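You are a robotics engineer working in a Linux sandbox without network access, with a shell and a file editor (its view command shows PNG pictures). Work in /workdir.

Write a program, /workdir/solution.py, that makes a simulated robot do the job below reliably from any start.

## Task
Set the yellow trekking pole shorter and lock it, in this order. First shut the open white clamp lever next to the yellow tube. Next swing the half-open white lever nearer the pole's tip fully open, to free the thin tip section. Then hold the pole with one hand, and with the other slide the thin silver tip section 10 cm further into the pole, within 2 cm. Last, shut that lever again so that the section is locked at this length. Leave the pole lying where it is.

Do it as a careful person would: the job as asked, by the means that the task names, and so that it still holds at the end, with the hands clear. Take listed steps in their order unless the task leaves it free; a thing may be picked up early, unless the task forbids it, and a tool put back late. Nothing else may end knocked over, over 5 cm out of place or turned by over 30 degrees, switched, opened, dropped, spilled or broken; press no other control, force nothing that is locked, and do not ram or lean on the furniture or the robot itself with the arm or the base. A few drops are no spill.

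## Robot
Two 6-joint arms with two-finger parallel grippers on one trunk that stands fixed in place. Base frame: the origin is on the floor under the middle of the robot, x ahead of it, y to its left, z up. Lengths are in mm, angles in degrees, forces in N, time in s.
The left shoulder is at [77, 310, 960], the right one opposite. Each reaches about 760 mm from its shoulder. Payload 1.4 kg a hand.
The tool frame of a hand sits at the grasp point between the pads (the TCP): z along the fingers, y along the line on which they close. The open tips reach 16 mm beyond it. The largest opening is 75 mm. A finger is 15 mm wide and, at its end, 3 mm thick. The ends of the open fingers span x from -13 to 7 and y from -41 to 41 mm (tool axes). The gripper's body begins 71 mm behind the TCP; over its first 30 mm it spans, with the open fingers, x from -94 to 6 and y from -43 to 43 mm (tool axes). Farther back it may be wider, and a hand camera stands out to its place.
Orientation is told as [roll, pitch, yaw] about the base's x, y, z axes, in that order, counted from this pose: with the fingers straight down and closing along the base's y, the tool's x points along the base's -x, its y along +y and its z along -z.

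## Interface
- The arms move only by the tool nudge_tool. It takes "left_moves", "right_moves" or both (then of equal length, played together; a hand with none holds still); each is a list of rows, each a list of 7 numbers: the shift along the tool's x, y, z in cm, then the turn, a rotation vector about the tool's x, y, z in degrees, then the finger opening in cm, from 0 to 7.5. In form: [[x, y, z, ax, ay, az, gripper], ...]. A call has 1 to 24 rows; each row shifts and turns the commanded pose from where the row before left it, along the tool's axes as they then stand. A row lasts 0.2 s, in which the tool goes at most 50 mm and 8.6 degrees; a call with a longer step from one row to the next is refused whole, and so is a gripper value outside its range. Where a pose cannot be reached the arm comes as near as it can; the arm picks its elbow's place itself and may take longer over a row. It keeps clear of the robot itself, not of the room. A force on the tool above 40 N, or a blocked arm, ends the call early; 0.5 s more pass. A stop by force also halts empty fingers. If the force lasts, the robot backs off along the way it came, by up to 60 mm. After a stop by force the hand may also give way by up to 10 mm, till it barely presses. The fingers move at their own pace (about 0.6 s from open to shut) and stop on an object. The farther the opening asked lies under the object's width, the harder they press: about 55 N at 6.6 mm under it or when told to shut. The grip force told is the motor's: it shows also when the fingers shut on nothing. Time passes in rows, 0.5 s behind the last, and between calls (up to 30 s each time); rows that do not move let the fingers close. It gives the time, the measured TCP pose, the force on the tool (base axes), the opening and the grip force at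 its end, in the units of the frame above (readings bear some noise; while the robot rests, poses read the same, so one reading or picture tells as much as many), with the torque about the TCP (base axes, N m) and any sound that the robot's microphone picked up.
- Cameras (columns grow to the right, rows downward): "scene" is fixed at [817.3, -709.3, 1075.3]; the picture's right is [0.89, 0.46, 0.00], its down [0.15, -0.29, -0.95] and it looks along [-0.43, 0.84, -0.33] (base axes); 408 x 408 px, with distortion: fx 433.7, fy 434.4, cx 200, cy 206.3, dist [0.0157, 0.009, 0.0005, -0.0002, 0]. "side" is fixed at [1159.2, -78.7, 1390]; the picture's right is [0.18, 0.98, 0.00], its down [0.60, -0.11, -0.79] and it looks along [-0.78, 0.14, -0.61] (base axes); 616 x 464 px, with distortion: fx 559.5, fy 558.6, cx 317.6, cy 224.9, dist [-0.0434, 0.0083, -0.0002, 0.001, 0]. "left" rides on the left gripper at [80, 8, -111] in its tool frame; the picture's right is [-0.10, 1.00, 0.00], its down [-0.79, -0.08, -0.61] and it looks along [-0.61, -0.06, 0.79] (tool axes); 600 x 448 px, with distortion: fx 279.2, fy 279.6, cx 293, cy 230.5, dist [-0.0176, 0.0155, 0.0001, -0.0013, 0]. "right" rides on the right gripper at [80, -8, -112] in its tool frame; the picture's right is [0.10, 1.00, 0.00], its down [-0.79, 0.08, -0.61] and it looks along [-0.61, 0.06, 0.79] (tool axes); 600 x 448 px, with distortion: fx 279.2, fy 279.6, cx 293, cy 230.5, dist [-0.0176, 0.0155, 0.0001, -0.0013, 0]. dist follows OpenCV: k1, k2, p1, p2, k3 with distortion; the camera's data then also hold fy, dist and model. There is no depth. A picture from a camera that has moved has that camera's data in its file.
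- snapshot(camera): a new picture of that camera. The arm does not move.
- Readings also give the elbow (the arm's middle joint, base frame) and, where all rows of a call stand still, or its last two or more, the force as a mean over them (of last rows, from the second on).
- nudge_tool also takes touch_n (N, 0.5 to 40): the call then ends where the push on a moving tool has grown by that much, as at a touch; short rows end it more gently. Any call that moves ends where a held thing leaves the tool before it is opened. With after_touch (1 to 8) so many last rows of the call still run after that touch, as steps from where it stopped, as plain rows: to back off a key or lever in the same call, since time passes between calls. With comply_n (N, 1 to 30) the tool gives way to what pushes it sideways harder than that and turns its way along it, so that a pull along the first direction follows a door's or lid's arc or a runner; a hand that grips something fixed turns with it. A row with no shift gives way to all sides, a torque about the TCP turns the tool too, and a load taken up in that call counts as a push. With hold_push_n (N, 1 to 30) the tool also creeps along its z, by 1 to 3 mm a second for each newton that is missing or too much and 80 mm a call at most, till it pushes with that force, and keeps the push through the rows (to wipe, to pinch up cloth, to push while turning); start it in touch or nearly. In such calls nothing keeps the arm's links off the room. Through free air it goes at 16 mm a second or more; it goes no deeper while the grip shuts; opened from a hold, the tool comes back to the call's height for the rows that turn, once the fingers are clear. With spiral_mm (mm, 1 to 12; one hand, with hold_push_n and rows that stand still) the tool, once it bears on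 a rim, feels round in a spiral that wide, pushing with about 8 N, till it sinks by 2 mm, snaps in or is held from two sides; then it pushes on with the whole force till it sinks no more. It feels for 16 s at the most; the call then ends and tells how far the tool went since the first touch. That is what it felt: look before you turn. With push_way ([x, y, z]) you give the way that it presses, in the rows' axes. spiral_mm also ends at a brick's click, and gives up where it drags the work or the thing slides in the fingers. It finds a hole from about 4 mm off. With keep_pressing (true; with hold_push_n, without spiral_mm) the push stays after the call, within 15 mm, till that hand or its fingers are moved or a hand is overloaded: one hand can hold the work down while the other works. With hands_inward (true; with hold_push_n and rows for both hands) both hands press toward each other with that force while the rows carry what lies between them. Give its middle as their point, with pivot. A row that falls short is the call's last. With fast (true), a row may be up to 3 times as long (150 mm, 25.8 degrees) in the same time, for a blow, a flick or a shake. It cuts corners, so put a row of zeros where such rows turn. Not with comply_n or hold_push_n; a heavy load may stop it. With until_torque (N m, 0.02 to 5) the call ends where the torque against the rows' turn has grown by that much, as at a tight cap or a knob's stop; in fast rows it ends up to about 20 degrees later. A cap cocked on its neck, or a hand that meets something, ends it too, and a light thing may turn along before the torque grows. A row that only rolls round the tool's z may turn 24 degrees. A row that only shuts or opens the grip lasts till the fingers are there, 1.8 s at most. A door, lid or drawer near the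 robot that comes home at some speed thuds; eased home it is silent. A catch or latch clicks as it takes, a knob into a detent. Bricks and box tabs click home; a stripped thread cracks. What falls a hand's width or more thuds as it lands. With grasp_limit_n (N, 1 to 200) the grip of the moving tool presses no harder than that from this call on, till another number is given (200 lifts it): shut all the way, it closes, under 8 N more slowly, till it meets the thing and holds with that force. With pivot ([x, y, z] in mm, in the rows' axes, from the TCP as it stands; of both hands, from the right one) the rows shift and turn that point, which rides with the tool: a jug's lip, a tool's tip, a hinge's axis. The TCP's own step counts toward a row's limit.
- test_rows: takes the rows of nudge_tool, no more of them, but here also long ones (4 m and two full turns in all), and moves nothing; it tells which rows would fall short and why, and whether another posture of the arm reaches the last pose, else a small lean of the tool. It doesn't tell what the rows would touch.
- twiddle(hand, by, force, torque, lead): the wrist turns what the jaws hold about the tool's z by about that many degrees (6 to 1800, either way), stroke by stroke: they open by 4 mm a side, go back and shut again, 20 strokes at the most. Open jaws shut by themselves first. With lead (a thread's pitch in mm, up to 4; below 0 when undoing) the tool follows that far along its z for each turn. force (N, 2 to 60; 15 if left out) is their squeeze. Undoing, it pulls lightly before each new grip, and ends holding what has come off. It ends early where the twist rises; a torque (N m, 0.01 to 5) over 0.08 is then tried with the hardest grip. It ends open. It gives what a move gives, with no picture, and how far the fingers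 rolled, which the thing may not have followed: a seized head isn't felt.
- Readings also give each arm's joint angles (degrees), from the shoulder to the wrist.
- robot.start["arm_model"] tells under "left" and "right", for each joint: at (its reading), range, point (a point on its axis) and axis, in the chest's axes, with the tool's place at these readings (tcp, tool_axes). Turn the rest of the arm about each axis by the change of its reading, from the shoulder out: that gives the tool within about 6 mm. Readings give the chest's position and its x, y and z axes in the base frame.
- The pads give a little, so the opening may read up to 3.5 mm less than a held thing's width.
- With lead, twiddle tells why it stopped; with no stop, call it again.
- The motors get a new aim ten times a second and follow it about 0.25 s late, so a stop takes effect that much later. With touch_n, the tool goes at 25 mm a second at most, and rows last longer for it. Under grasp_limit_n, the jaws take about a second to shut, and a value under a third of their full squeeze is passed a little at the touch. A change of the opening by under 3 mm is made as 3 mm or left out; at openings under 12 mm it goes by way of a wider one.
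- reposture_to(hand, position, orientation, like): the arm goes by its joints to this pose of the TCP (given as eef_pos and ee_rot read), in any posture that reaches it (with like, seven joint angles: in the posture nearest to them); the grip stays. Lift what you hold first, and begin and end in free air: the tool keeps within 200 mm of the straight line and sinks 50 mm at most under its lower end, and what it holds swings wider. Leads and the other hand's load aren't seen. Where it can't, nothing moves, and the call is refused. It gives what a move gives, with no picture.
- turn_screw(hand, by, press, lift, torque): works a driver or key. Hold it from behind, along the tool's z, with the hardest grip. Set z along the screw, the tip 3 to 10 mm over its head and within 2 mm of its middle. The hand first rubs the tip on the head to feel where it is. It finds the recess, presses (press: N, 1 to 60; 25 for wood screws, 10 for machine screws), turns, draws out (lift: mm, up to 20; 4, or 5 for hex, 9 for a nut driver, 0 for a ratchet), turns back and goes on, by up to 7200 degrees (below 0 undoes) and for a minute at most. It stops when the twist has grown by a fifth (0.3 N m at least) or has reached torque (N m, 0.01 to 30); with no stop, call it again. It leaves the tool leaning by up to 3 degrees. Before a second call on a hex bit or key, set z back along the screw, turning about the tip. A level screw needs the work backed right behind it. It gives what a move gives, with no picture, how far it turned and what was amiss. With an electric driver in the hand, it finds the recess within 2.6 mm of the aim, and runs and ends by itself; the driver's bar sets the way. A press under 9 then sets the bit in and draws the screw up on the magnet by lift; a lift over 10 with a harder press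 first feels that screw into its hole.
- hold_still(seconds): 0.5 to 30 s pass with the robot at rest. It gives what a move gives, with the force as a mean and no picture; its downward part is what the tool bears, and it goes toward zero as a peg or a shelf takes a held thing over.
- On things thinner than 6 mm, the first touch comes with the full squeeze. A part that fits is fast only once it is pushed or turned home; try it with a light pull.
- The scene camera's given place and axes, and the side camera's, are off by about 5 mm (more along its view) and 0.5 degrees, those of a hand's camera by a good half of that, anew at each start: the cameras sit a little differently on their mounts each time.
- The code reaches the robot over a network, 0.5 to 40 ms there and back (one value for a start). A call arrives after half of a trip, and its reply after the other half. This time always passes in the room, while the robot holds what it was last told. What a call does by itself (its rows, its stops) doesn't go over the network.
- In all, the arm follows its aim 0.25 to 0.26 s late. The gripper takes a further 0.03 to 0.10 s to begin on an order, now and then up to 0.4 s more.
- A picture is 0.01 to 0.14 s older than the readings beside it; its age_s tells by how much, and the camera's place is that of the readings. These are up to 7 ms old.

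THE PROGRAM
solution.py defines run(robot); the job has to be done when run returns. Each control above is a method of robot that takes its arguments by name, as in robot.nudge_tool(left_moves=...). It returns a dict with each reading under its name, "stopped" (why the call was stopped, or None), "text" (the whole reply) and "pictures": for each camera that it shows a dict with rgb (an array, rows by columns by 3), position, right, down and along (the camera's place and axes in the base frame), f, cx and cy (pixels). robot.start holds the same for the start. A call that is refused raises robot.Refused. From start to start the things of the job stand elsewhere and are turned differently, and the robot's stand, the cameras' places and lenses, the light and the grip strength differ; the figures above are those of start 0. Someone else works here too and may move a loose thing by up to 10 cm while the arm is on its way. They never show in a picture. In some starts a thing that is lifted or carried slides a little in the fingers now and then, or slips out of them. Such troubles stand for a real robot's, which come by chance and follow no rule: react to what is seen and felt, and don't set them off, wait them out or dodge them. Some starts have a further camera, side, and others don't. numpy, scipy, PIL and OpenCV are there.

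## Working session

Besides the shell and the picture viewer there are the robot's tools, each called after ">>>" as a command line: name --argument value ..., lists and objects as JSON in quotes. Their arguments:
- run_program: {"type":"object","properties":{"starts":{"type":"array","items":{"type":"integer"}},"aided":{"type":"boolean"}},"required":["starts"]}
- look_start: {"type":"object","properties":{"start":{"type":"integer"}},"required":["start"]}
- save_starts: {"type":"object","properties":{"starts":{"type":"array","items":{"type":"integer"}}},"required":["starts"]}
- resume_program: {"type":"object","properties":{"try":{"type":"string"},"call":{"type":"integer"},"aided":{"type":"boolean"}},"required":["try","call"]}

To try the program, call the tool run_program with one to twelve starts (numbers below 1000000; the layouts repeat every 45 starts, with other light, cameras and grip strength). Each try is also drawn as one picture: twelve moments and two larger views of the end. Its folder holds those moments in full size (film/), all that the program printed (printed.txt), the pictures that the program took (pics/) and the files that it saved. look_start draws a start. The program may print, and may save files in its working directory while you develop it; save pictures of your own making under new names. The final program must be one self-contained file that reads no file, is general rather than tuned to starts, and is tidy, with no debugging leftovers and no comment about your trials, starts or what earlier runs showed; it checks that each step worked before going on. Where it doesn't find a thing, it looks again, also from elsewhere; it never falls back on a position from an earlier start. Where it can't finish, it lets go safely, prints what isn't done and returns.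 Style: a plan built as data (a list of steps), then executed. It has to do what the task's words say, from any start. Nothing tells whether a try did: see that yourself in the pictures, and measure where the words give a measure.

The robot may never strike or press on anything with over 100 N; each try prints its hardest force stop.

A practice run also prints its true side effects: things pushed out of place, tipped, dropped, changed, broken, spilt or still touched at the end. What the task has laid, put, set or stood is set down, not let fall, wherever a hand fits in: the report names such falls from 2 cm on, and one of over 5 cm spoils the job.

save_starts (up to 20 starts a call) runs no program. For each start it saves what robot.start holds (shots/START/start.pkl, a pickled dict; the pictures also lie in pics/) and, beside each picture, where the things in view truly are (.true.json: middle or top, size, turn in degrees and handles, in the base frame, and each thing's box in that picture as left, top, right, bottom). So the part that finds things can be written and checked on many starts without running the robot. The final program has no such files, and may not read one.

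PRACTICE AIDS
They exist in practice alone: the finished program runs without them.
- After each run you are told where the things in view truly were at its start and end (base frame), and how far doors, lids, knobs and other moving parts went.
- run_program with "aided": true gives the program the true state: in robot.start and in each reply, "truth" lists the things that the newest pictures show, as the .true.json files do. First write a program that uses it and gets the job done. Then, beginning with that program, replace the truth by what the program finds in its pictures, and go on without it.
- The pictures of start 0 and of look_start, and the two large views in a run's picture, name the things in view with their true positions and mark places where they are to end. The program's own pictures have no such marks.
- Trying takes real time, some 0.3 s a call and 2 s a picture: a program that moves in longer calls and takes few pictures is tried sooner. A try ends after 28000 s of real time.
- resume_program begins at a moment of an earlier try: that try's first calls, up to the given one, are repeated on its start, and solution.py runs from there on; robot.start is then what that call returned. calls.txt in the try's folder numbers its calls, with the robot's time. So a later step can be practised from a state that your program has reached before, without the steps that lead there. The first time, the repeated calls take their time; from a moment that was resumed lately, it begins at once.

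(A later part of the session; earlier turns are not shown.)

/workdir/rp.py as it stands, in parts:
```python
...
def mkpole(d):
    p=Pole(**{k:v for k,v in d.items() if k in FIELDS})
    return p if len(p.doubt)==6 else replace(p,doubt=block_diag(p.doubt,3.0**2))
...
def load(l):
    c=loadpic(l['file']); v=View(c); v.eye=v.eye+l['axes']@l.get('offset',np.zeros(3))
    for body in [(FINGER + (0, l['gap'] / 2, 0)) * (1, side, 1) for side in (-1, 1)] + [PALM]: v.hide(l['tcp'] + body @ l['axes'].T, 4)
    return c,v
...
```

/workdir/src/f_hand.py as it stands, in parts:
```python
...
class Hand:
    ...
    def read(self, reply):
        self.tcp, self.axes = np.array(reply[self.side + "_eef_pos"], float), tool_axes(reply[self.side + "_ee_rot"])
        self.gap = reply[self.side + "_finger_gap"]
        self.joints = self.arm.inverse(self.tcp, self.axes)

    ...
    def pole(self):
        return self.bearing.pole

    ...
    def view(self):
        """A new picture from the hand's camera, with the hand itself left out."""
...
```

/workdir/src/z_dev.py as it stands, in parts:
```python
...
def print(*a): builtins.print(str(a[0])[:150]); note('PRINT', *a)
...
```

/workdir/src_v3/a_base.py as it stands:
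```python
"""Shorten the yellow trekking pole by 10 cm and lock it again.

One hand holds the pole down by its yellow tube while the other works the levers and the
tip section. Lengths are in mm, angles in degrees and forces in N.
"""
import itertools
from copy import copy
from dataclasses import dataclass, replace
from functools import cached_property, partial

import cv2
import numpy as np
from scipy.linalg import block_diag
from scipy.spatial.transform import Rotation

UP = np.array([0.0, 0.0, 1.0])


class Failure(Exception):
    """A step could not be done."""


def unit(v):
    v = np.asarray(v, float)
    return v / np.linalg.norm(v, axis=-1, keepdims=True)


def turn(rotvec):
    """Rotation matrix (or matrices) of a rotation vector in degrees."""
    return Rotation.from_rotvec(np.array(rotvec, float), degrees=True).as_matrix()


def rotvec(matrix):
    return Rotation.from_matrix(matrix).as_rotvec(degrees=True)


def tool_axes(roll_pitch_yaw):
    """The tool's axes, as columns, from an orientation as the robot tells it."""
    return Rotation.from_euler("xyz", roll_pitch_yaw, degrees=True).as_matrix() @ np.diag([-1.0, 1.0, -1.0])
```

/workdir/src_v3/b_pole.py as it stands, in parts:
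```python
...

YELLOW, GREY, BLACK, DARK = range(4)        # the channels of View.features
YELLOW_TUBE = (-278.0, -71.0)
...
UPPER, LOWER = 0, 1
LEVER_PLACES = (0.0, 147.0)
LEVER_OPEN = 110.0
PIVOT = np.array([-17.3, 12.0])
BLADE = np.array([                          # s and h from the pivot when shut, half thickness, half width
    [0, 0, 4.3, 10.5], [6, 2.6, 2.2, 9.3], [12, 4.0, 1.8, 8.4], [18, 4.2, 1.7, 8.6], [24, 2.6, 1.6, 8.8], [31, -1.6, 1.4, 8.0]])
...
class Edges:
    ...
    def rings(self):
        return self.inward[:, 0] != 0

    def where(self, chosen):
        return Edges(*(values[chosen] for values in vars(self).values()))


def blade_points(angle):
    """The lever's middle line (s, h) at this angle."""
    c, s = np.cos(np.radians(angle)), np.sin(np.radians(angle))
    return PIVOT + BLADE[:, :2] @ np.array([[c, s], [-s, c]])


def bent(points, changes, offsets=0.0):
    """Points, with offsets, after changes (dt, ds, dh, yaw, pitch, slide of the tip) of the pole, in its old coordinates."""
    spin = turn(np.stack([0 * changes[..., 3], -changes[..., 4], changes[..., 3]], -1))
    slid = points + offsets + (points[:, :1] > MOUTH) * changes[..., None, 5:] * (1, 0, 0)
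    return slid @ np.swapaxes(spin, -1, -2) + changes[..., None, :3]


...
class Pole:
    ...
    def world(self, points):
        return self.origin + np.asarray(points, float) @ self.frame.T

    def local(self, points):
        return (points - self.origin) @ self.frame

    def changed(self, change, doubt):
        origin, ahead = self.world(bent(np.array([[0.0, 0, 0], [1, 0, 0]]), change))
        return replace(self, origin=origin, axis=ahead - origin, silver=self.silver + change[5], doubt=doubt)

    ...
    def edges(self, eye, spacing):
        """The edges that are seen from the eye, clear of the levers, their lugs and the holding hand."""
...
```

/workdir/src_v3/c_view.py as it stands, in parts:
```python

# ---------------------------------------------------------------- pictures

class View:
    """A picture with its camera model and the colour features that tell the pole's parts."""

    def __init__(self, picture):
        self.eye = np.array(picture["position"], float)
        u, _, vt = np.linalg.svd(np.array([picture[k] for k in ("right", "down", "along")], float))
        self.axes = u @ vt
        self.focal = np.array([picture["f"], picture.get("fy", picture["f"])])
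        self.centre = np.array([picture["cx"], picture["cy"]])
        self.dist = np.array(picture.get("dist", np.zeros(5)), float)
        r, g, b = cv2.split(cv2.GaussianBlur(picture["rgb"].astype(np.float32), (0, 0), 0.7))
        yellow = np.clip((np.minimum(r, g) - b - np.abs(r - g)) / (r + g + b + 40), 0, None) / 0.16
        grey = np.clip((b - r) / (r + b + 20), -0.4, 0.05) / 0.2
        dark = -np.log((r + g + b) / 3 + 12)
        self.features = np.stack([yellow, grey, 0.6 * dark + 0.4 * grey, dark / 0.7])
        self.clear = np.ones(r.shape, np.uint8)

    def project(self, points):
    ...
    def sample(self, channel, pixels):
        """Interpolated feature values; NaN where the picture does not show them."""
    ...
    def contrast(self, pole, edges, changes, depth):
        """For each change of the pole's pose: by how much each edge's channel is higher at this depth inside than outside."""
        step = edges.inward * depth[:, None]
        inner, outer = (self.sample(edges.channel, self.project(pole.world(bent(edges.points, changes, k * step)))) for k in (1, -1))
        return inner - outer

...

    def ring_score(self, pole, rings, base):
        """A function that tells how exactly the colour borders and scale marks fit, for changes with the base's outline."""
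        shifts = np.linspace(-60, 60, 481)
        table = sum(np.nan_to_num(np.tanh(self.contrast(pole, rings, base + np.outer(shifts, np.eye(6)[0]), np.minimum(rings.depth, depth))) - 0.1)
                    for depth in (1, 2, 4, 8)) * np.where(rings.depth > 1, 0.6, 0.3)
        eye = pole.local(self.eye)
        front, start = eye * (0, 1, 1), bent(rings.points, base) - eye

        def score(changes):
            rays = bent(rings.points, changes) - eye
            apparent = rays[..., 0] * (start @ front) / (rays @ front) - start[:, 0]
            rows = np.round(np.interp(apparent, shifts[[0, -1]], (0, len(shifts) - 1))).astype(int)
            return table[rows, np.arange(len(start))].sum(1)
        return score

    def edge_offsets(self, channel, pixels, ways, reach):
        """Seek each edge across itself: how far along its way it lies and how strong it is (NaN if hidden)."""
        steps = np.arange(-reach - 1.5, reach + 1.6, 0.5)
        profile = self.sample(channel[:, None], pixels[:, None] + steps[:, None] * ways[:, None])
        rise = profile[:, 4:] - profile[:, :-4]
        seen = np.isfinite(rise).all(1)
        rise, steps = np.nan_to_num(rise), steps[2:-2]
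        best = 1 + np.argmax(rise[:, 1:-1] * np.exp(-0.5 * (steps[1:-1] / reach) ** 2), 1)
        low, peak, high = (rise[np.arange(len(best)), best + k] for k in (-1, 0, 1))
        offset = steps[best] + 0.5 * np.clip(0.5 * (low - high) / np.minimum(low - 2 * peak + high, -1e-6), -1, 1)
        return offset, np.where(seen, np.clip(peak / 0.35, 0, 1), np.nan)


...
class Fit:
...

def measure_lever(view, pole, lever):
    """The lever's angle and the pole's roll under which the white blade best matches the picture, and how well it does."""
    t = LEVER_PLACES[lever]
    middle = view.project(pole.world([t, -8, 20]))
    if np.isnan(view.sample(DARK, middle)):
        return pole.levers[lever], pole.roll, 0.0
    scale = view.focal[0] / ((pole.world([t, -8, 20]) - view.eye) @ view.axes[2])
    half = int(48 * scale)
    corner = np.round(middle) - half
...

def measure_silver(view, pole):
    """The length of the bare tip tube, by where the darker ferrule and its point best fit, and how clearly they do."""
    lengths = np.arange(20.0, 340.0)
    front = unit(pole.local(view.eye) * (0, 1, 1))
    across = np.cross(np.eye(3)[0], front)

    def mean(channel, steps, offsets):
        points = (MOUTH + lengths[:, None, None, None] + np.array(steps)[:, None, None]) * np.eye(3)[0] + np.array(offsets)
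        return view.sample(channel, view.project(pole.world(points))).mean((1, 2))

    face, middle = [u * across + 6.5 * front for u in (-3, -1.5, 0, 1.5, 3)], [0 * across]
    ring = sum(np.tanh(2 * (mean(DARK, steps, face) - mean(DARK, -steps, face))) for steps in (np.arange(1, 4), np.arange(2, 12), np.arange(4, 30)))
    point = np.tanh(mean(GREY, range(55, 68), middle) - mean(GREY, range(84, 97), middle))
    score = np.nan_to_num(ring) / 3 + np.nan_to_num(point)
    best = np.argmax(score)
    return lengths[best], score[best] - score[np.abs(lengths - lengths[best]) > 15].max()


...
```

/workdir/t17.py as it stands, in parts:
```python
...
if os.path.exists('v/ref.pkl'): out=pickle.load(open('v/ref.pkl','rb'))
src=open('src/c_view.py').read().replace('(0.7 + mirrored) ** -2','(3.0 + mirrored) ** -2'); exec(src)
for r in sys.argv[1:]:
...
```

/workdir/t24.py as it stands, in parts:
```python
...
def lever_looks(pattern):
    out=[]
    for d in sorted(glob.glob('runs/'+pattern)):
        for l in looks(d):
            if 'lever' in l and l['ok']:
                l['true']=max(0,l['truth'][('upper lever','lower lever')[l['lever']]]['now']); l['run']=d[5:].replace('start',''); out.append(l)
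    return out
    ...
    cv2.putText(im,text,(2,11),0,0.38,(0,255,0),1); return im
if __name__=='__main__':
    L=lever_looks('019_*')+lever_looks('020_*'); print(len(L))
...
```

View /workdir/v/m1.png

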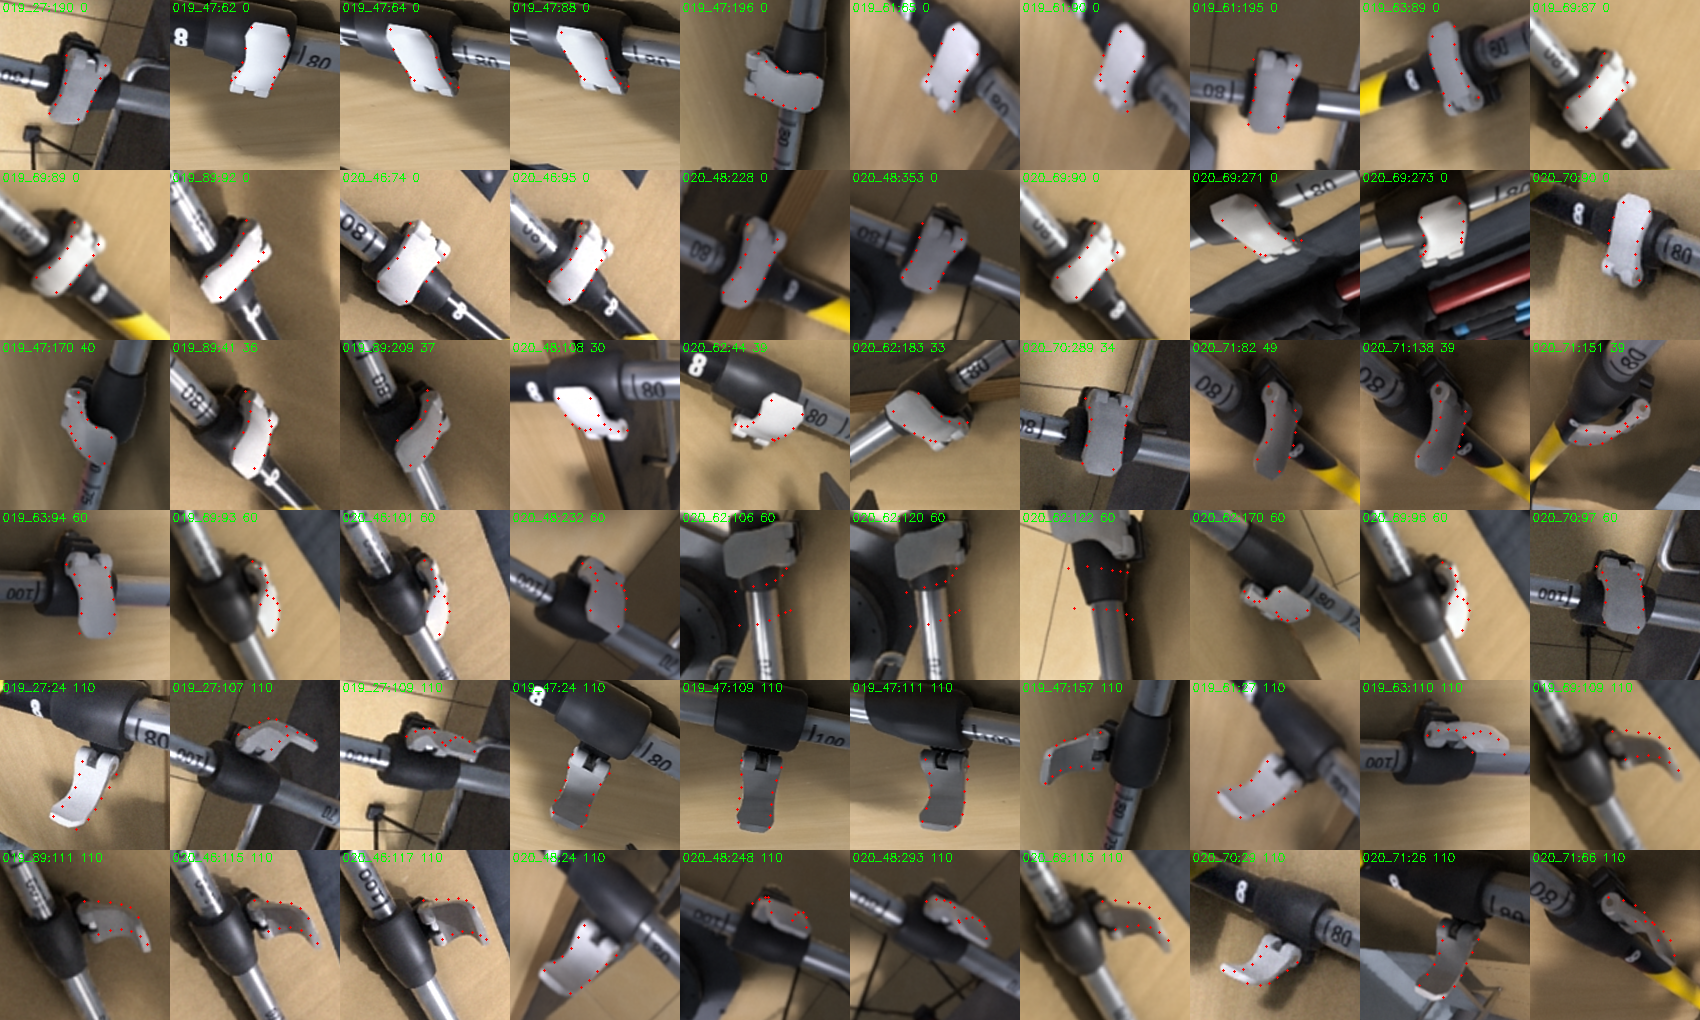

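```bash
cd /workdir && cat > t25.py <<'EOF'
from t24 import *
def edge_tensor(image, floor):
    gx, gy = (cv2.Sobel(image, cv2.CV_32F, dx, 1 - dx, scale=1 / 8).reshape(*image.shape[:2], -1) for dx in (1, 0))
    tensor = np.dstack([(gx * gx - gy * gy).sum(-1), 2 * (gx * gy).sum(-1), (gx * gx + gy * gy).sum(-1)])
    return tensor / (tensor[..., 2:] + floor ** 2)
def scores(view, pole, lever, P, angles=np.arange(0,111,5)):
    t = LEVER_PLACES[lever]
    middle = pole.world([t, -8, 20]); res=P['res']
    scale = view.focal[0] / ((middle - view.eye) @ view.axes[2]) / res
    half = int(42 * res)
    corner = view.project(middle) - half * scale
    grid = corner + scale * np.indices((2 * half, 2 * half)).T
    patch = np.dstack([w*view.sample(ch, grid) for ch,w in ((DARK,1),(GREY,P['grey']))]).astype(np.float32)
    seen = np.nan_to_num(edge_tensor(patch, P['floor']/res))
    ring = np.array([[np.cos(k), np.sin(k)] for k in np.arange(8) * np.pi / 4])
    slack = round(P['slack']*res)
    def match(angle, roll):
        section = blade_points(angle)[:, None] + BLADE[:, None, 2:3] * ring
        sides = [np.dstack([np.repeat(t + side * BLADE[:, 3:], len(ring), 1), section]) for side in (-1, 1)]
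        pixels = (view.project(replace(pole, roll=roll).world(np.concatenate(sides, 1))) - corner)/scale
        mask = np.zeros(seen.shape[:2], np.uint8)
        for pair in zip(pixels, pixels[1:]):
            cv2.fillConvexPoly(mask, cv2.convexHull(np.round(16 * (np.vstack(pair))).astype(np.int32)), 1, shift=4)
        mask = mask[slack:-slack, slack:-slack].astype(np.float32)
        if P['erode']: mask=cv2.erode(mask,np.ones((2,2)))
        soft=cv2.GaussianBlur(mask,(0,0),P['blur']*res)
        rim=edge_tensor(soft,100.0)*1e4
        rim/=rim[...,2].sum()+1e-9
        inner=cv2.erode(mask,np.ones((int(4*res)+1,)*2))
        rim[...,2]=-P['inner']*inner/(inner.sum()+50)
        return cv2.matchTemplate(seen, rim, cv2.TM_CCORR).max() - P['rollw']*(roll/4)**2
    return np.array([max(match(a, pole.roll+r) for r in P['rolls']) for a in angles])
P0=dict(res=2,grey=0.5,floor=0.12,slack=1.5,blur=0.7,inner=0.3,rollw=0.01,rolls=(-6,-3,0,3,6),erode=0)
if __name__=='__main__':
    L=[l for l in lever_looks('019_*')+lever_looks('020_*') if not(l['run']=='020_62' and 100<l['n']<125)]
    D=[(l,load(l)[1],mkpole(l['fit'])) for l in L]; A=np.arange(0,111,5)
    for ch in eval(sys.argv[1]):
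        P=dict(P0,**ch); t0=time.time(); S=np.array([scores(v,p,l['lever'],P) for l,v,p in D]); true=np.array([l['true'] for l in L])
        est=A[S.argmax(1)]; err=est-true
        near=np.abs(A-true[:,None])<=10; far=np.abs(A-true[:,None])>=20
        margin=np.where(near,S,-9).max(1)-np.where(far,S,-9).max(1)
        print(ch,f'|err|>10: {(np.abs(err)>10).sum()} >20: {(np.abs(err)>20).sum()} rms in {np.sqrt(np.mean(err[np.abs(err)<=20]**2)):.1f} margin pct',np.round(np.percentile(margin,(2,10,50)),2),'best pct',np.round(np.percentile(S.max(1),(2,10,50)),2),f'{(time.time()-t0)/len(L):.2f}s',flush=True)
        if len(sys.argv)>2:
            for k in np.where(np.abs(err)>10)[0]: print('  ',L[k]['run'],L[k]['n'],L[k]['true'],est[k],round(S[k].max(),2),round(margin[k],2))
EOF
export OMP_NUM_THREADS=1; python t25.py "[{}]" v
```

```text
{} |err|>10: 3 >20: 0 rms in 3.6 margin pct [0.06 0.14 0.28] best pct [0.34 0.4  0.5 ] 0.62s
   019_27 38 41.8 30 0.46 0.14
   019_47 24 110.0 95 0.41 0.03
   019_69 40 42.4 30 0.56 0.26
```

```bash
cd /workdir && export OMP_NUM_THREADS=1; (python t25.py "[dict(erode=1),dict(inner=0.0),dict(inner=0.6),dict(floor=0.06)]" > v/a.txt & python t25.py "[dict(floor=0.25),dict(slack=1.0),dict(blur=0.5),dict(grey=1.0)]" > v/b.txt; wait); cat v/a.txt v/b.txt
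```

```text
{'erode': 1} |err|>10: 4 >20: 0 rms in 3.7 margin pct [0.06 0.14 0.3 ] best pct [0.39 0.44 0.52] 0.71s
{'inner': 0.0} |err|>10: 6 >20: 0 rms in 4.1 margin pct [0.05 0.13 0.26] best pct [0.43 0.49 0.56] 0.76s
{'inner': 0.6} |err|>10: 3 >20: 0 rms in 3.4 margin pct [0.07 0.15 0.3 ] best pct [0.24 0.29 0.45] 0.73s
{'floor': 0.06} |err|>10: 6 >20: 0 rms in 3.8 margin pct [0.08 0.16 0.29] best pct [0.34 0.44 0.53] 0.75s
{'floor': 0.25} |err|>10: 2 >20: 0 rms in 3.6 margin pct [0.03 0.1  0.24] best pct [0.24 0.28 0.42] 0.75s
{'slack': 1.0} |err|>10: 1 >20: 0 rms in 3.3 margin pct [0.08 0.17 0.31] best pct [0.33 0.39 0.5 ] 0.77s
{'blur': 0.5} |err|>10: 3 >20: 0 rms in 3.6 margin pct [0.06 0.14 0.29] best pct [0.34 0.41 0.51] 0.72s
{'grey': 1.0} |err|>10: 4 >20: 0 rms in 3.6 margin pct [0.07 0.14 0.3 ] best pct [0.39 0.45 0.54] 0.73s
```

```bash
cd /workdir && export OMP_NUM_THREADS=1; cat >> t25.py <<'EOF'
            for lo,hi in ((-1,3),(3,35),(35,55),(55,70),(100,111)):
                k=(true>lo)&(true<=hi); print(lo,hi,dict(zip(*[x.tolist() for x in np.unique(est[k],return_counts=True)])), np.round(np.mean(err[k]),1))
EOF
(python t25.py "[dict(slack=1.0,inner=0.5,erode=1,grey=0.7)]" v > v/a.txt & python t25.py "[dict(slack=1.0,inner=0.5,erode=0,grey=0.7,rolls=(-6,-4,-2,0,2,4,6),rollw=0.02)]" v > v/b.txt; wait); cat v/a.txt v/b.txt
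```

```text
{'slack': 1.0, 'inner': 0.5, 'erode': 1, 'grey': 0.7} |err|>10: 2 >20: 0 rms in 3.5 margin pct [0.08 0.18 0.35] best pct [0.32 0.39 0.49] 0.63s
   019_27 38 41.8 30 0.47 0.2
   019_47 24 110.0 95 0.45 0.07
-1 3 {0: 74, 5: 9, 10: 1} 0.6
3 35 {10: 2, 20: 2, 25: 3, 30: 3} -4.8
35 55 {30: 5, 35: 10, 40: 4, 45: 2, 50: 1} -3.9
55 70 {50: 2, 55: 5, 60: 3, 65: 1} -3.5
100 111 {95: 1, 105: 5, 110: 36} -1.0
{'slack': 1.0, 'inner': 0.5, 'erode': 0, 'grey': 0.7, 'rolls': (-6, -4, -2, 0, 2, 4, 6), 'rollw': 0.02} |err|>10: 0 >20: 0 rms in 3.0 margin pct [0.1  0.19 0.33] best pct [0.29 0.35 0.48] 0.87s
-1 3 {0: 73, 5: 11} 0.6
3 35 {10: 2, 20: 1, 25: 6, 30: 1} -5.3
35 55 {30: 4, 35: 9, 40: 7, 45: 2} -3.6
55 70 {50: 1, 55: 6, 60: 3, 65: 1} -3.1
100 111 {105: 6, 110: 36} -0.7
```

```bash
cd /workdir && python - <<'EOF'
def sub(f,a,b,n=1):
    s=open(f).read(); assert s.count(a)>=1,(f,a); assert n!=1 or s.count(a)==1,(f,a,s.count(a)); open(f,'w').write(s.replace(a,b))
sub('src/b_pole.py','YELLOW, GREY, BLACK, DARK = range(4)        # the channels of View.features','YELLOW, GREY, BLACK, DARK, *GRAIN = range(7)            # the channels of View.features')
sub('src/b_pole.py','''def bent(''','''def blade_sides(lever, angle):
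    """The two long edges (t, s, h) of a lever's blade at this angle."""
    return np.array([np.column_stack([LEVER_PLACES[lever] + side * BLADE[:, 3], blade_points(angle)]) for side in (-1, 1)])


def bent(''')
f='src/c_view.py'
sub(f,'''class View:
''','''def grain(layers):
    """Which way the edges in these pictures run, whichever side is brighter, and how strong they are."""
    x, y = (np.array([cv2.Sobel(layer, cv2.CV_32F, dx, 1 - dx, scale=1 / 8) for layer in layers]) for dx in (1, 0))
    return np.array([x * x - y * y, 2 * x * y, x * x + y * y]).sum(1)


class View:
''')
sub(f,'''        self.features = np.stack([yellow, grey, 0.6 * dark + 0.4 * grey, dark / 0.7])
''','''        edges = grain([dark / 0.7, 0.7 * grey])
        self.features = np.stack([yellow, grey, 0.6 * dark + 0.4 * grey, dark / 0.7, *(edges / (edges[2] + 0.07 ** 2))])
''')
s=open(f).read()
a=s.index('    def ring_score('); b=s.index('    def edge_offsets(')
s=s[:a]+'''    def blade_match(self, pole, lever, changes):
        """For each change of the pole's pose: how well the long edges of a lever's blade lie on edges of the picture."""
        pixels = np.stack([self.project(pole.world(bent(side, changes))) for side in blade_sides(lever, pole.levers[lever])])
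        runs = np.diff(pixels, axis=2)
        x, y = np.moveaxis(unit(runs), -1, 0)
        along = [(y * y - x * x) * self.sample(GRAIN[0], at) - 2 * x * y * self.sample(GRAIN[1], at)
                 for at in (pixels[:, :, 1:] - share * runs for share in (0.25, 0.75))]
        return np.nan_to_num(along).mean((0, 3)).min(0)

    def ring_score(self, pole, rings, base):
        """A function that tells how exactly the colour borders, scale marks and levers fit, for changes with the base's outline."""
        shifts = np.linspace(-60, 60, 481)
        shifted = base + np.outer(shifts, np.eye(6)[0])
        table = sum(np.nan_to_num(np.tanh(self.contrast(pole, rings, shifted, np.minimum(rings.depth, depth))) - 0.1)
                    for depth in (1, 2, 4, 8)) * np.where(rings.depth > 1, 0.6, 0.3)
        blades = [BLADE_WEIGHT * maximum_filter1d(np.maximum(self.blade_match(pole, lever, shifted), 0.15), 33) for lever in (UPPER, LOWER)]
        table = np.column_stack([table, *blades])
        points = np.vstack([rings.points, *(blade_sides(lever, pole.levers[lever]).mean((0, 1)) for lever in (UPPER, LOWER))])
        eye = pole.local(self.eye)
        front, start = eye * (0, 1, 1), bent(points, base) - eye

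        def score(changes):
            rays = bent(points, changes) - eye
            apparent = rays[..., 0] * (start @ front) / (rays @ front) - start[:, 0]
            rows = np.round(np.interp(apparent, shifts[[0, -1]], (0, len(shifts) - 1))).astype(int)
            return table[rows, np.arange(len(start))].sum(1)
        return score

'''+s[b:]
s=s.replace('''# ---------------------------------------------------------------- pictures
''','''# ---------------------------------------------------------------- pictures

BLADE_WEIGHT = 50.0

''')
a=s.index('def measure_lever('); b=s.index('def measure_silver(')
s=s[:a]+'''def lever_scores(view, pole, lever):
    """For each of LEVER_ANGLES: how well the blade's outline lies on edges of the picture, with none inside it."""
    middle = pole.world([LEVER_PLACES[lever], -8, 20])
    scale = view.focal[0] / ((middle - view.eye) @ view.axes[2]) / 2
    corner = view.project(middle) - 84 * scale
    seen = np.nan_to_num(np.dstack([view.sample(channel, corner + scale * np.indices((168, 168)).T) for channel in GRAIN]))
    skin = BLADE[:, None, 2:3] * np.array([[0, np.cos(k), np.sin(k)] for k in np.arange(8) * np.pi / 4])

    def match(angle, roll):
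        sections = np.concatenate(blade_sides(lever, angle)[:, :, None] + skin, 1)
        pixels = (view.project(replace(pole, roll=pole.roll + roll).world(sections)) - corner) / scale
        mask = np.zeros(seen.shape[:2], np.uint8)
        for pair in zip(pixels, pixels[1:]):
            cv2.fillConvexPoly(mask, cv2.convexHull(np.round(16 * np.vstack(pair)).astype(np.int32)), 1, shift=4)
        mask = mask[2:-2, 2:-2].astype(np.float32)
        rim, inner = grain([cv2.GaussianBlur(mask, (0, 0), 1.4)]), cv2.erode(mask, np.ones((9, 9)))
        template = np.dstack([*(rim[:2] / (rim[2].sum() + 1e-6)), -0.5 * inner / (inner.sum() + 50)])
        return cv2.matchTemplate(seen.astype(np.float32), template, cv2.TM_CCORR).max() - (roll / 28) ** 2

    return np.array([max(match(angle, roll) for roll in range(-6, 7, 2)) for angle in LEVER_ANGLES])


'''+s[b:]
open(f,'w').write(s)
sub('src/b_pole.py','LEVER_OPEN = 110.0\n','LEVER_OPEN = 110.0\nLEVER_ANGLES = np.arange(0.0, LEVER_OPEN + 1, 5)\n')
sub('src/a_base.py','from scipy.linalg import block_diag\n','from scipy.linalg import block_diag\nfrom scipy.ndimage import maximum_filter1d\n')
EOF
cat > t26.py <<'EOF'
from t24 import *
L=[l for l in lever_looks('019_*')+lever_looks('020_*') if not(l['run']=='020_62' and 100<l['n']<125)]
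D=[(l,load(l)[1],mkpole(l['fit'])) for l in L]; A=LEVER_ANGLES; true=np.array([l['true'] for l in L])
if sys.argv[1]=='a':
    t0=time.time(); S=np.array([lever_scores(v,p,l['lever']) for l,v,p in D]); est=A[S.argmax(1)]; err=est-true
    print(f'|err|>10: {(np.abs(err)>10).sum()}',np.round(np.percentile(S.max(1),(0,2,10,50)),2),(time.time()-t0)/len(L))
    for lo,hi in ((-1,3),(3,35),(35,55),(55,70),(100,111)):
        k=(true>lo)&(true<=hi); print(lo,hi,dict(zip(*[x.tolist() for x in np.unique(est[k],return_counts=True)])), np.round(np.mean(err[k]),1))
    W=[lever_scores(v,p.changed(np.array([sg*25,0,0,0,0,0.]),p.doubt),l['lever']).max() for l,v,p in D[::4] for sg in(-1,1)]
    print('aliased',np.round(np.percentile(W,(50,90,98,100)),2))
else:
    R=[]
    for l,v,p in D:
        p=replace(p,levers=tuple(l['true'] if k==l['lever'] else a for k,a in enumerate(p.levers)))
        sh=np.arange(-50,50,0.5); m=v.blade_match(p,l['lever'],np.outer(sh,np.eye(6)[0]))
        R.append((m[np.abs(sh)<=3].max(),m[np.abs(sh)>=12].max()))
    R=np.array(R); print('true',np.round(np.percentile(R[:,0],(2,10,25,50)),2),'false',np.round(np.percentile(R[:,1],(50,75,90,98)),2),'diff',np.round(np.percentile(R[:,0]-R[:,1],(2,5,10,25,50)),2))
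EOF
export OMP_NUM_THREADS=1; (python t26.py a > v/a.txt 2>&1 & python t26.py b > v/b.txt 2>&1; wait); cat v/a.txt v/b.txt
```

```text
|err|>10: 0 [0.2  0.29 0.35 0.47] 1.0305694391036175
-1 3 {0.0: 77, 5.0: 7} 0.4
3 35 {10.0: 2, 20.0: 1, 25.0: 6, 30.0: 1} -5.3
35 55 {30.0: 4, 35.0: 10, 40.0: 7, 45.0: 1} -4.1
55 70 {55.0: 6, 60.0: 5} -2.6
100 111 {105.0: 4, 110.0: 38} -0.5
aliased [0.08 0.16 0.29 0.37]
true [0.14 0.26 0.39 0.58] false [0.1  0.18 0.24 0.32] diff [-0.    0.05  0.08  0.28  0.46]
```

```bash
cd /workdir && ls && cat build.sh key.sh && wc -l src/*.py && cat src/a_base.py src/b_pole.py
```

```text
build.sh
dv.py
e1.py
e2.py
e3.py
e4.py
e5.py
e6.py
key.sh
kin.py
lib0.py
mm.py
mont.py
pics
rp.py
runs
shots
solution.py
src
src_v1
src_v2
src_v3
start0
summ.py
t1.py
t10.py
t11.py
t12.py
t13.py
t14.py
t15.py
t16.py
t17.py
t18.py
t19.py
t2.py
t20.py
t21.py
t22.py
t23.py
t24.py
t25.py
t26.py
t3.py
t4.py
t5.py
t6.py
t7.py
t8.py
t9.py
v
#!/bin/bash
cd /workdir; cat src/[a-g]_*.py > solution.py
if [ "$1" != final ]; then cat src/z_dev.py >> solution.py; fi
python -c "import ast;ast.parse(open('solution.py').read())"
#!/bin/bash
for d in /workdir/runs/$1_*; do echo "# $(basename $d)"; grep -E "${2:-TOUCH|SLID|SILVER|NOT}|FAIL|LOOSE|!!|Error|PRINT [CNT][^h]|SOUND" $d/log.txt | cut -c1-130; done
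   41 src/a_base.py
  145 src/b_pole.py
  312 src/c_view.py
  118 src/d_arm.py
  126 src/e_stance.py
  187 src/f_hand.py
  335 src/g_job.py
   72 src/z_dev.py
 1336 total
"""Shorten the yellow trekking pole by 10 cm and lock it again.

One hand holds the pole down by its yellow tube while the other works the levers and the
tip section. Lengths are in mm, angles in degrees and forces in N.
"""
import itertools
from copy import copy
from dataclasses import dataclass, replace
from functools import cached_property, partial

import cv2
import numpy as np
from scipy.linalg import block_diag
from scipy.ndimage import maximum_filter1d
from scipy.spatial.transform import Rotation

UP = np.array([0.0, 0.0, 1.0])


class Failure(Exception):
    """A step could not be done."""


def unit(v):
    v = np.asarray(v, float)
    return v / np.linalg.norm(v, axis=-1, keepdims=True)


def turn(rotvec):
    """Rotation matrix (or matrices) of a rotation vector in degrees."""
    return Rotation.from_rotvec(np.array(rotvec, float), degrees=True).as_matrix()


def rotvec(matrix):
    return Rotation.from_matrix(matrix).as_rotvec(degrees=True)


def tool_axes(roll_pitch_yaw):
    """The tool's axes, as columns, from an orientation as the robot tells it."""
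    return Rotation.from_euler("xyz", roll_pitch_yaw, degrees=True).as_matrix() @ np.diag([-1.0, 1.0, -1.0])


# ---------------------------------------------------------------- the pole
# Pole coordinates: t runs along the axis from the upper lever towards the tip, s sideways
# (the way the levers shut) and h upwards.

YELLOW, GREY, BLACK, DARK, *GRAIN = range(7)            # the channels of View.features
YELLOW_TUBE = (-278.0, -71.0)
YELLOW_WIDTH, TIP_WIDTH = 18.0, 14.0
UPPER, LOWER = 0, 1
LEVER_PLACES = (0.0, 147.0)
LEVER_OPEN = 110.0
LEVER_ANGLES = np.arange(0.0, LEVER_OPEN + 1, 5)
PIVOT = np.array([-17.3, 12.0])
BLADE = np.array([                          # s and h from the pivot when shut, half thickness, half width
    [0, 0, 4.3, 10.5], [6, 2.6, 2.2, 9.3], [12, 4.0, 1.8, 8.4], [18, 4.2, 1.7, 8.6], [24, 2.6, 1.6, 8.8], [31, -1.6, 1.4, 8.0]])
MOUTH = 160.0                               # where the tip section leaves the lower clamp
PARTS = [                                   # look, from t, to t, radius there and there, how sharp the outline is
    (BLACK, -465, -315, 15.0, 14.0, 0),
    (BLACK, -315, -278, 12.0, 11.5, 1),
    (YELLOW, -278, -88, 9.0, 9.0, 1),
    (BLACK, -58, -26, 9.0, 9.0, 1),
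    (BLACK, -26, -9, 10.5, 13.2, 1),
    (BLACK, -9, 12, 13.2, 13.2, 1),
    (GREY, 13, 120.5, 8.0, 8.0, 1),
    (BLACK, 120.5, 138, 9.5, 12.2, 1),
    (BLACK, 138, 159, 12.2, 12.2, 1),
]
FERRULE = [(0, 14, 8.0, 8.0), (14, 70, 6.5, 4.0)]
RINGS = [                                   # channel, t, its side, radius before and after, clear run, sharpness
    (YELLOW, -278.0, 1, 11.5, 9.0, 30, 2.0),
    (YELLOW, YELLOW_TUBE[1], -1, 9.0, 9.0, 30, 0.5),
    (DARK, 13.0, -1, 12.5, 8.0, 20, 2.0),
    (DARK, 120.5, 1, 8.0, 9.5, 14, 3.0),
    (DARK, MOUTH, -1, 11.5, 7.0, 20, 2.0),
]
MIDDLE_MARKS = (18.5, 43.5, 68.5)           # the lines of the scale on the middle section
LAST_MARK, MARK_SPACING = 48.0, 25.0        # those on the tip section, counted from its ferrule
ZIGZAG = ((-75, 105), (-13, 13))            # the yellow ends in a slant: angle from the top, and shift along t


@dataclass
class Edges:
    """Points on outlines and colour borders, in pole coordinates."""
    points: np.ndarray
    inward: np.ndarray                      # towards the side where the channel is high
    channel: np.ndarray
    depth: np.ndarray                       # how far both sides keep their look
    sharpness: np.ndarray                   # how exactly the place is known

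    @property
    def rings(self):
        return self.inward[:, 0] != 0

    def where(self, chosen):
        return Edges(*(values[chosen] for values in vars(self).values()))


def blade_points(angle):
    """The lever's middle line (s, h) at this angle."""
    c, s = np.cos(np.radians(angle)), np.sin(np.radians(angle))
    return PIVOT + BLADE[:, :2] @ np.array([[c, s], [-s, c]])


def blade_sides(lever, angle):
    """The two long edges (t, s, h) of a lever's blade at this angle."""
    return np.array([np.column_stack([LEVER_PLACES[lever] + side * BLADE[:, 3], blade_points(angle)]) for side in (-1, 1)])


def bent(points, changes, offsets=0.0):
    """Points, with offsets, after changes (dt, ds, dh, yaw, pitch, slide of the tip) of the pole, in its old coordinates."""
    spin = turn(np.stack([0 * changes[..., 3], -changes[..., 4], changes[..., 3]], -1))
    slid = points + offsets + (points[:, :1] > MOUTH) * changes[..., None, 5:] * (1, 0, 0)
    return slid @ np.swapaxes(spin, -1, -2) + changes[..., None, :3]


@dataclass(frozen=True)
class Pole:
    """Where the pole is believed to lie and how it is set."""
    origin: np.ndarray
    axis: np.ndarray
    doubt: np.ndarray                       # covariance of dt, ds, dh, yaw, pitch and slide
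    silver: float = 204.0                   # length of the tip section's bare tube
    levers: tuple = (LEVER_OPEN, LEVER_OPEN / 2)
    roll: float = 0.0
    bare_from: float = -np.inf              # before this t a hand may cover it

    @cached_property
    def frame(self):
        side = unit(np.cross(UP, self.axis))
        return turn(self.roll * self.axis) @ np.column_stack([self.axis, side, np.cross(self.axis, side)])

    def world(self, points):
        return self.origin + np.asarray(points, float) @ self.frame.T

    def local(self, points):
        return (points - self.origin) @ self.frame

    def changed(self, change, doubt):
        origin, ahead = self.world(bent(np.array([[0.0, 0, 0], [1, 0, 0]]), change))
        return replace(self, origin=origin, axis=ahead - origin, silver=self.silver + change[5], doubt=doubt)

    def turn_effect(self, centre):
        """The change of pose for each degree that the pole is turned about the centre, about the base's axes."""
        shifts = np.cross(np.radians(np.eye(3)), self.origin - centre) @ self.frame
        return np.vstack([shifts.T, self.frame[:, 2], -self.frame[:, 1], np.zeros(3)])

    def loosened(self, centre, degrees, shift, slide=0.0):
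        """The same pole, less sure by a turn about the centre, a shift (each one size, or one for t, s and h) and a slide."""
        effect = np.hstack([np.eye(6, 3) * shift, self.turn_effect(centre) @ self.frame * degrees, np.eye(6, 1, -5) * slide])
        return replace(self, doubt=self.doubt + effect @ effect.T)

    def edges(self, eye, spacing):
        """The edges that are seen from the eye, clear of the levers, their lugs and the holding hand."""
        eye = self.local(eye)
        along, front = np.eye(3)[0], unit(eye * (0, 1, 1))
        across = np.cross(along, front)
        end = MOUTH + self.silver
        parts = PARTS + [(GREY, MOUTH, end, 7.0, 7.0, 1)]
        parts += [(GREY, end + t0, end + t1, r0, r1, 0) for t0, t1, r0, r1 in FERRULE]
        rows = []
        for channel, t0, t1, r0, r1, sharpness in parts:
            for t in np.arange(t0 + spacing / 2, t1, spacing):
                r = np.interp(t, (t0, t1), (r0, r1))
                rows += [[*(t * along + side * r * across), *(-side * across), channel, r, sharpness] for side in (-1, 1)]
        marks = [(t, 8.0) for t in MIDDLE_MARKS] + [(t, 7.0) for t in np.arange(end - LAST_MARK, MOUTH + 4, -MARK_SPACING)]
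        rings = RINGS + [(DARK, end, 1, 7.0, 8.0, 14, 0.5)]
        rings += [(DARK, t - 0.7 * side, side, r, r, 0.9, 1.0) for t, r in marks for side in (-1, 1)]
        for channel, t, side, before, after, run, sharpness in rings:
            r = before if eye[0] < t else after
            for u in np.linspace(-0.6, 0.6, 5) * min(before, after):
                point = t * along + u * across + np.sqrt(r * r - u * u) * front
                around = np.degrees(np.arctan2(point[1], point[2]))
                if t == YELLOW_TUBE[1]:
                    point[0] += np.interp(around, *ZIGZAG, period=360)
                if run > 1 or abs(around) < 45:
                    rows.append([*point, *(side * along), channel, run, sharpness])
        rows = np.array(rows)
        balls = np.array([[t, *point, 10.0] for t, angle in zip(LEVER_PLACES, self.levers)
                          for point in [(PIVOT[0], 0.0), *blade_points(angle)[::2], blade_points(angle)[-1]]])
        passing = np.linalg.norm(np.cross(balls[:, :3] - eye, unit(rows[:, :3] - eye)[:, None]), axis=-1)
        behind = (balls[:, :3] - eye) @ unit(rows[:, :3] - eye).T > np.linalg.norm(rows[:, :3] - eye, axis=1)
        clear = (passing > balls[:, 3]) | (behind.T & (rows[:, 3:4] != 0))
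        rows = rows[clear.all(1) & (rows[:, 0] > self.bare_from)]
        return Edges(rows[:, :3], rows[:, 3:6], rows[:, 6].astype(int), rows[:, 7], rows[:, 8])
```

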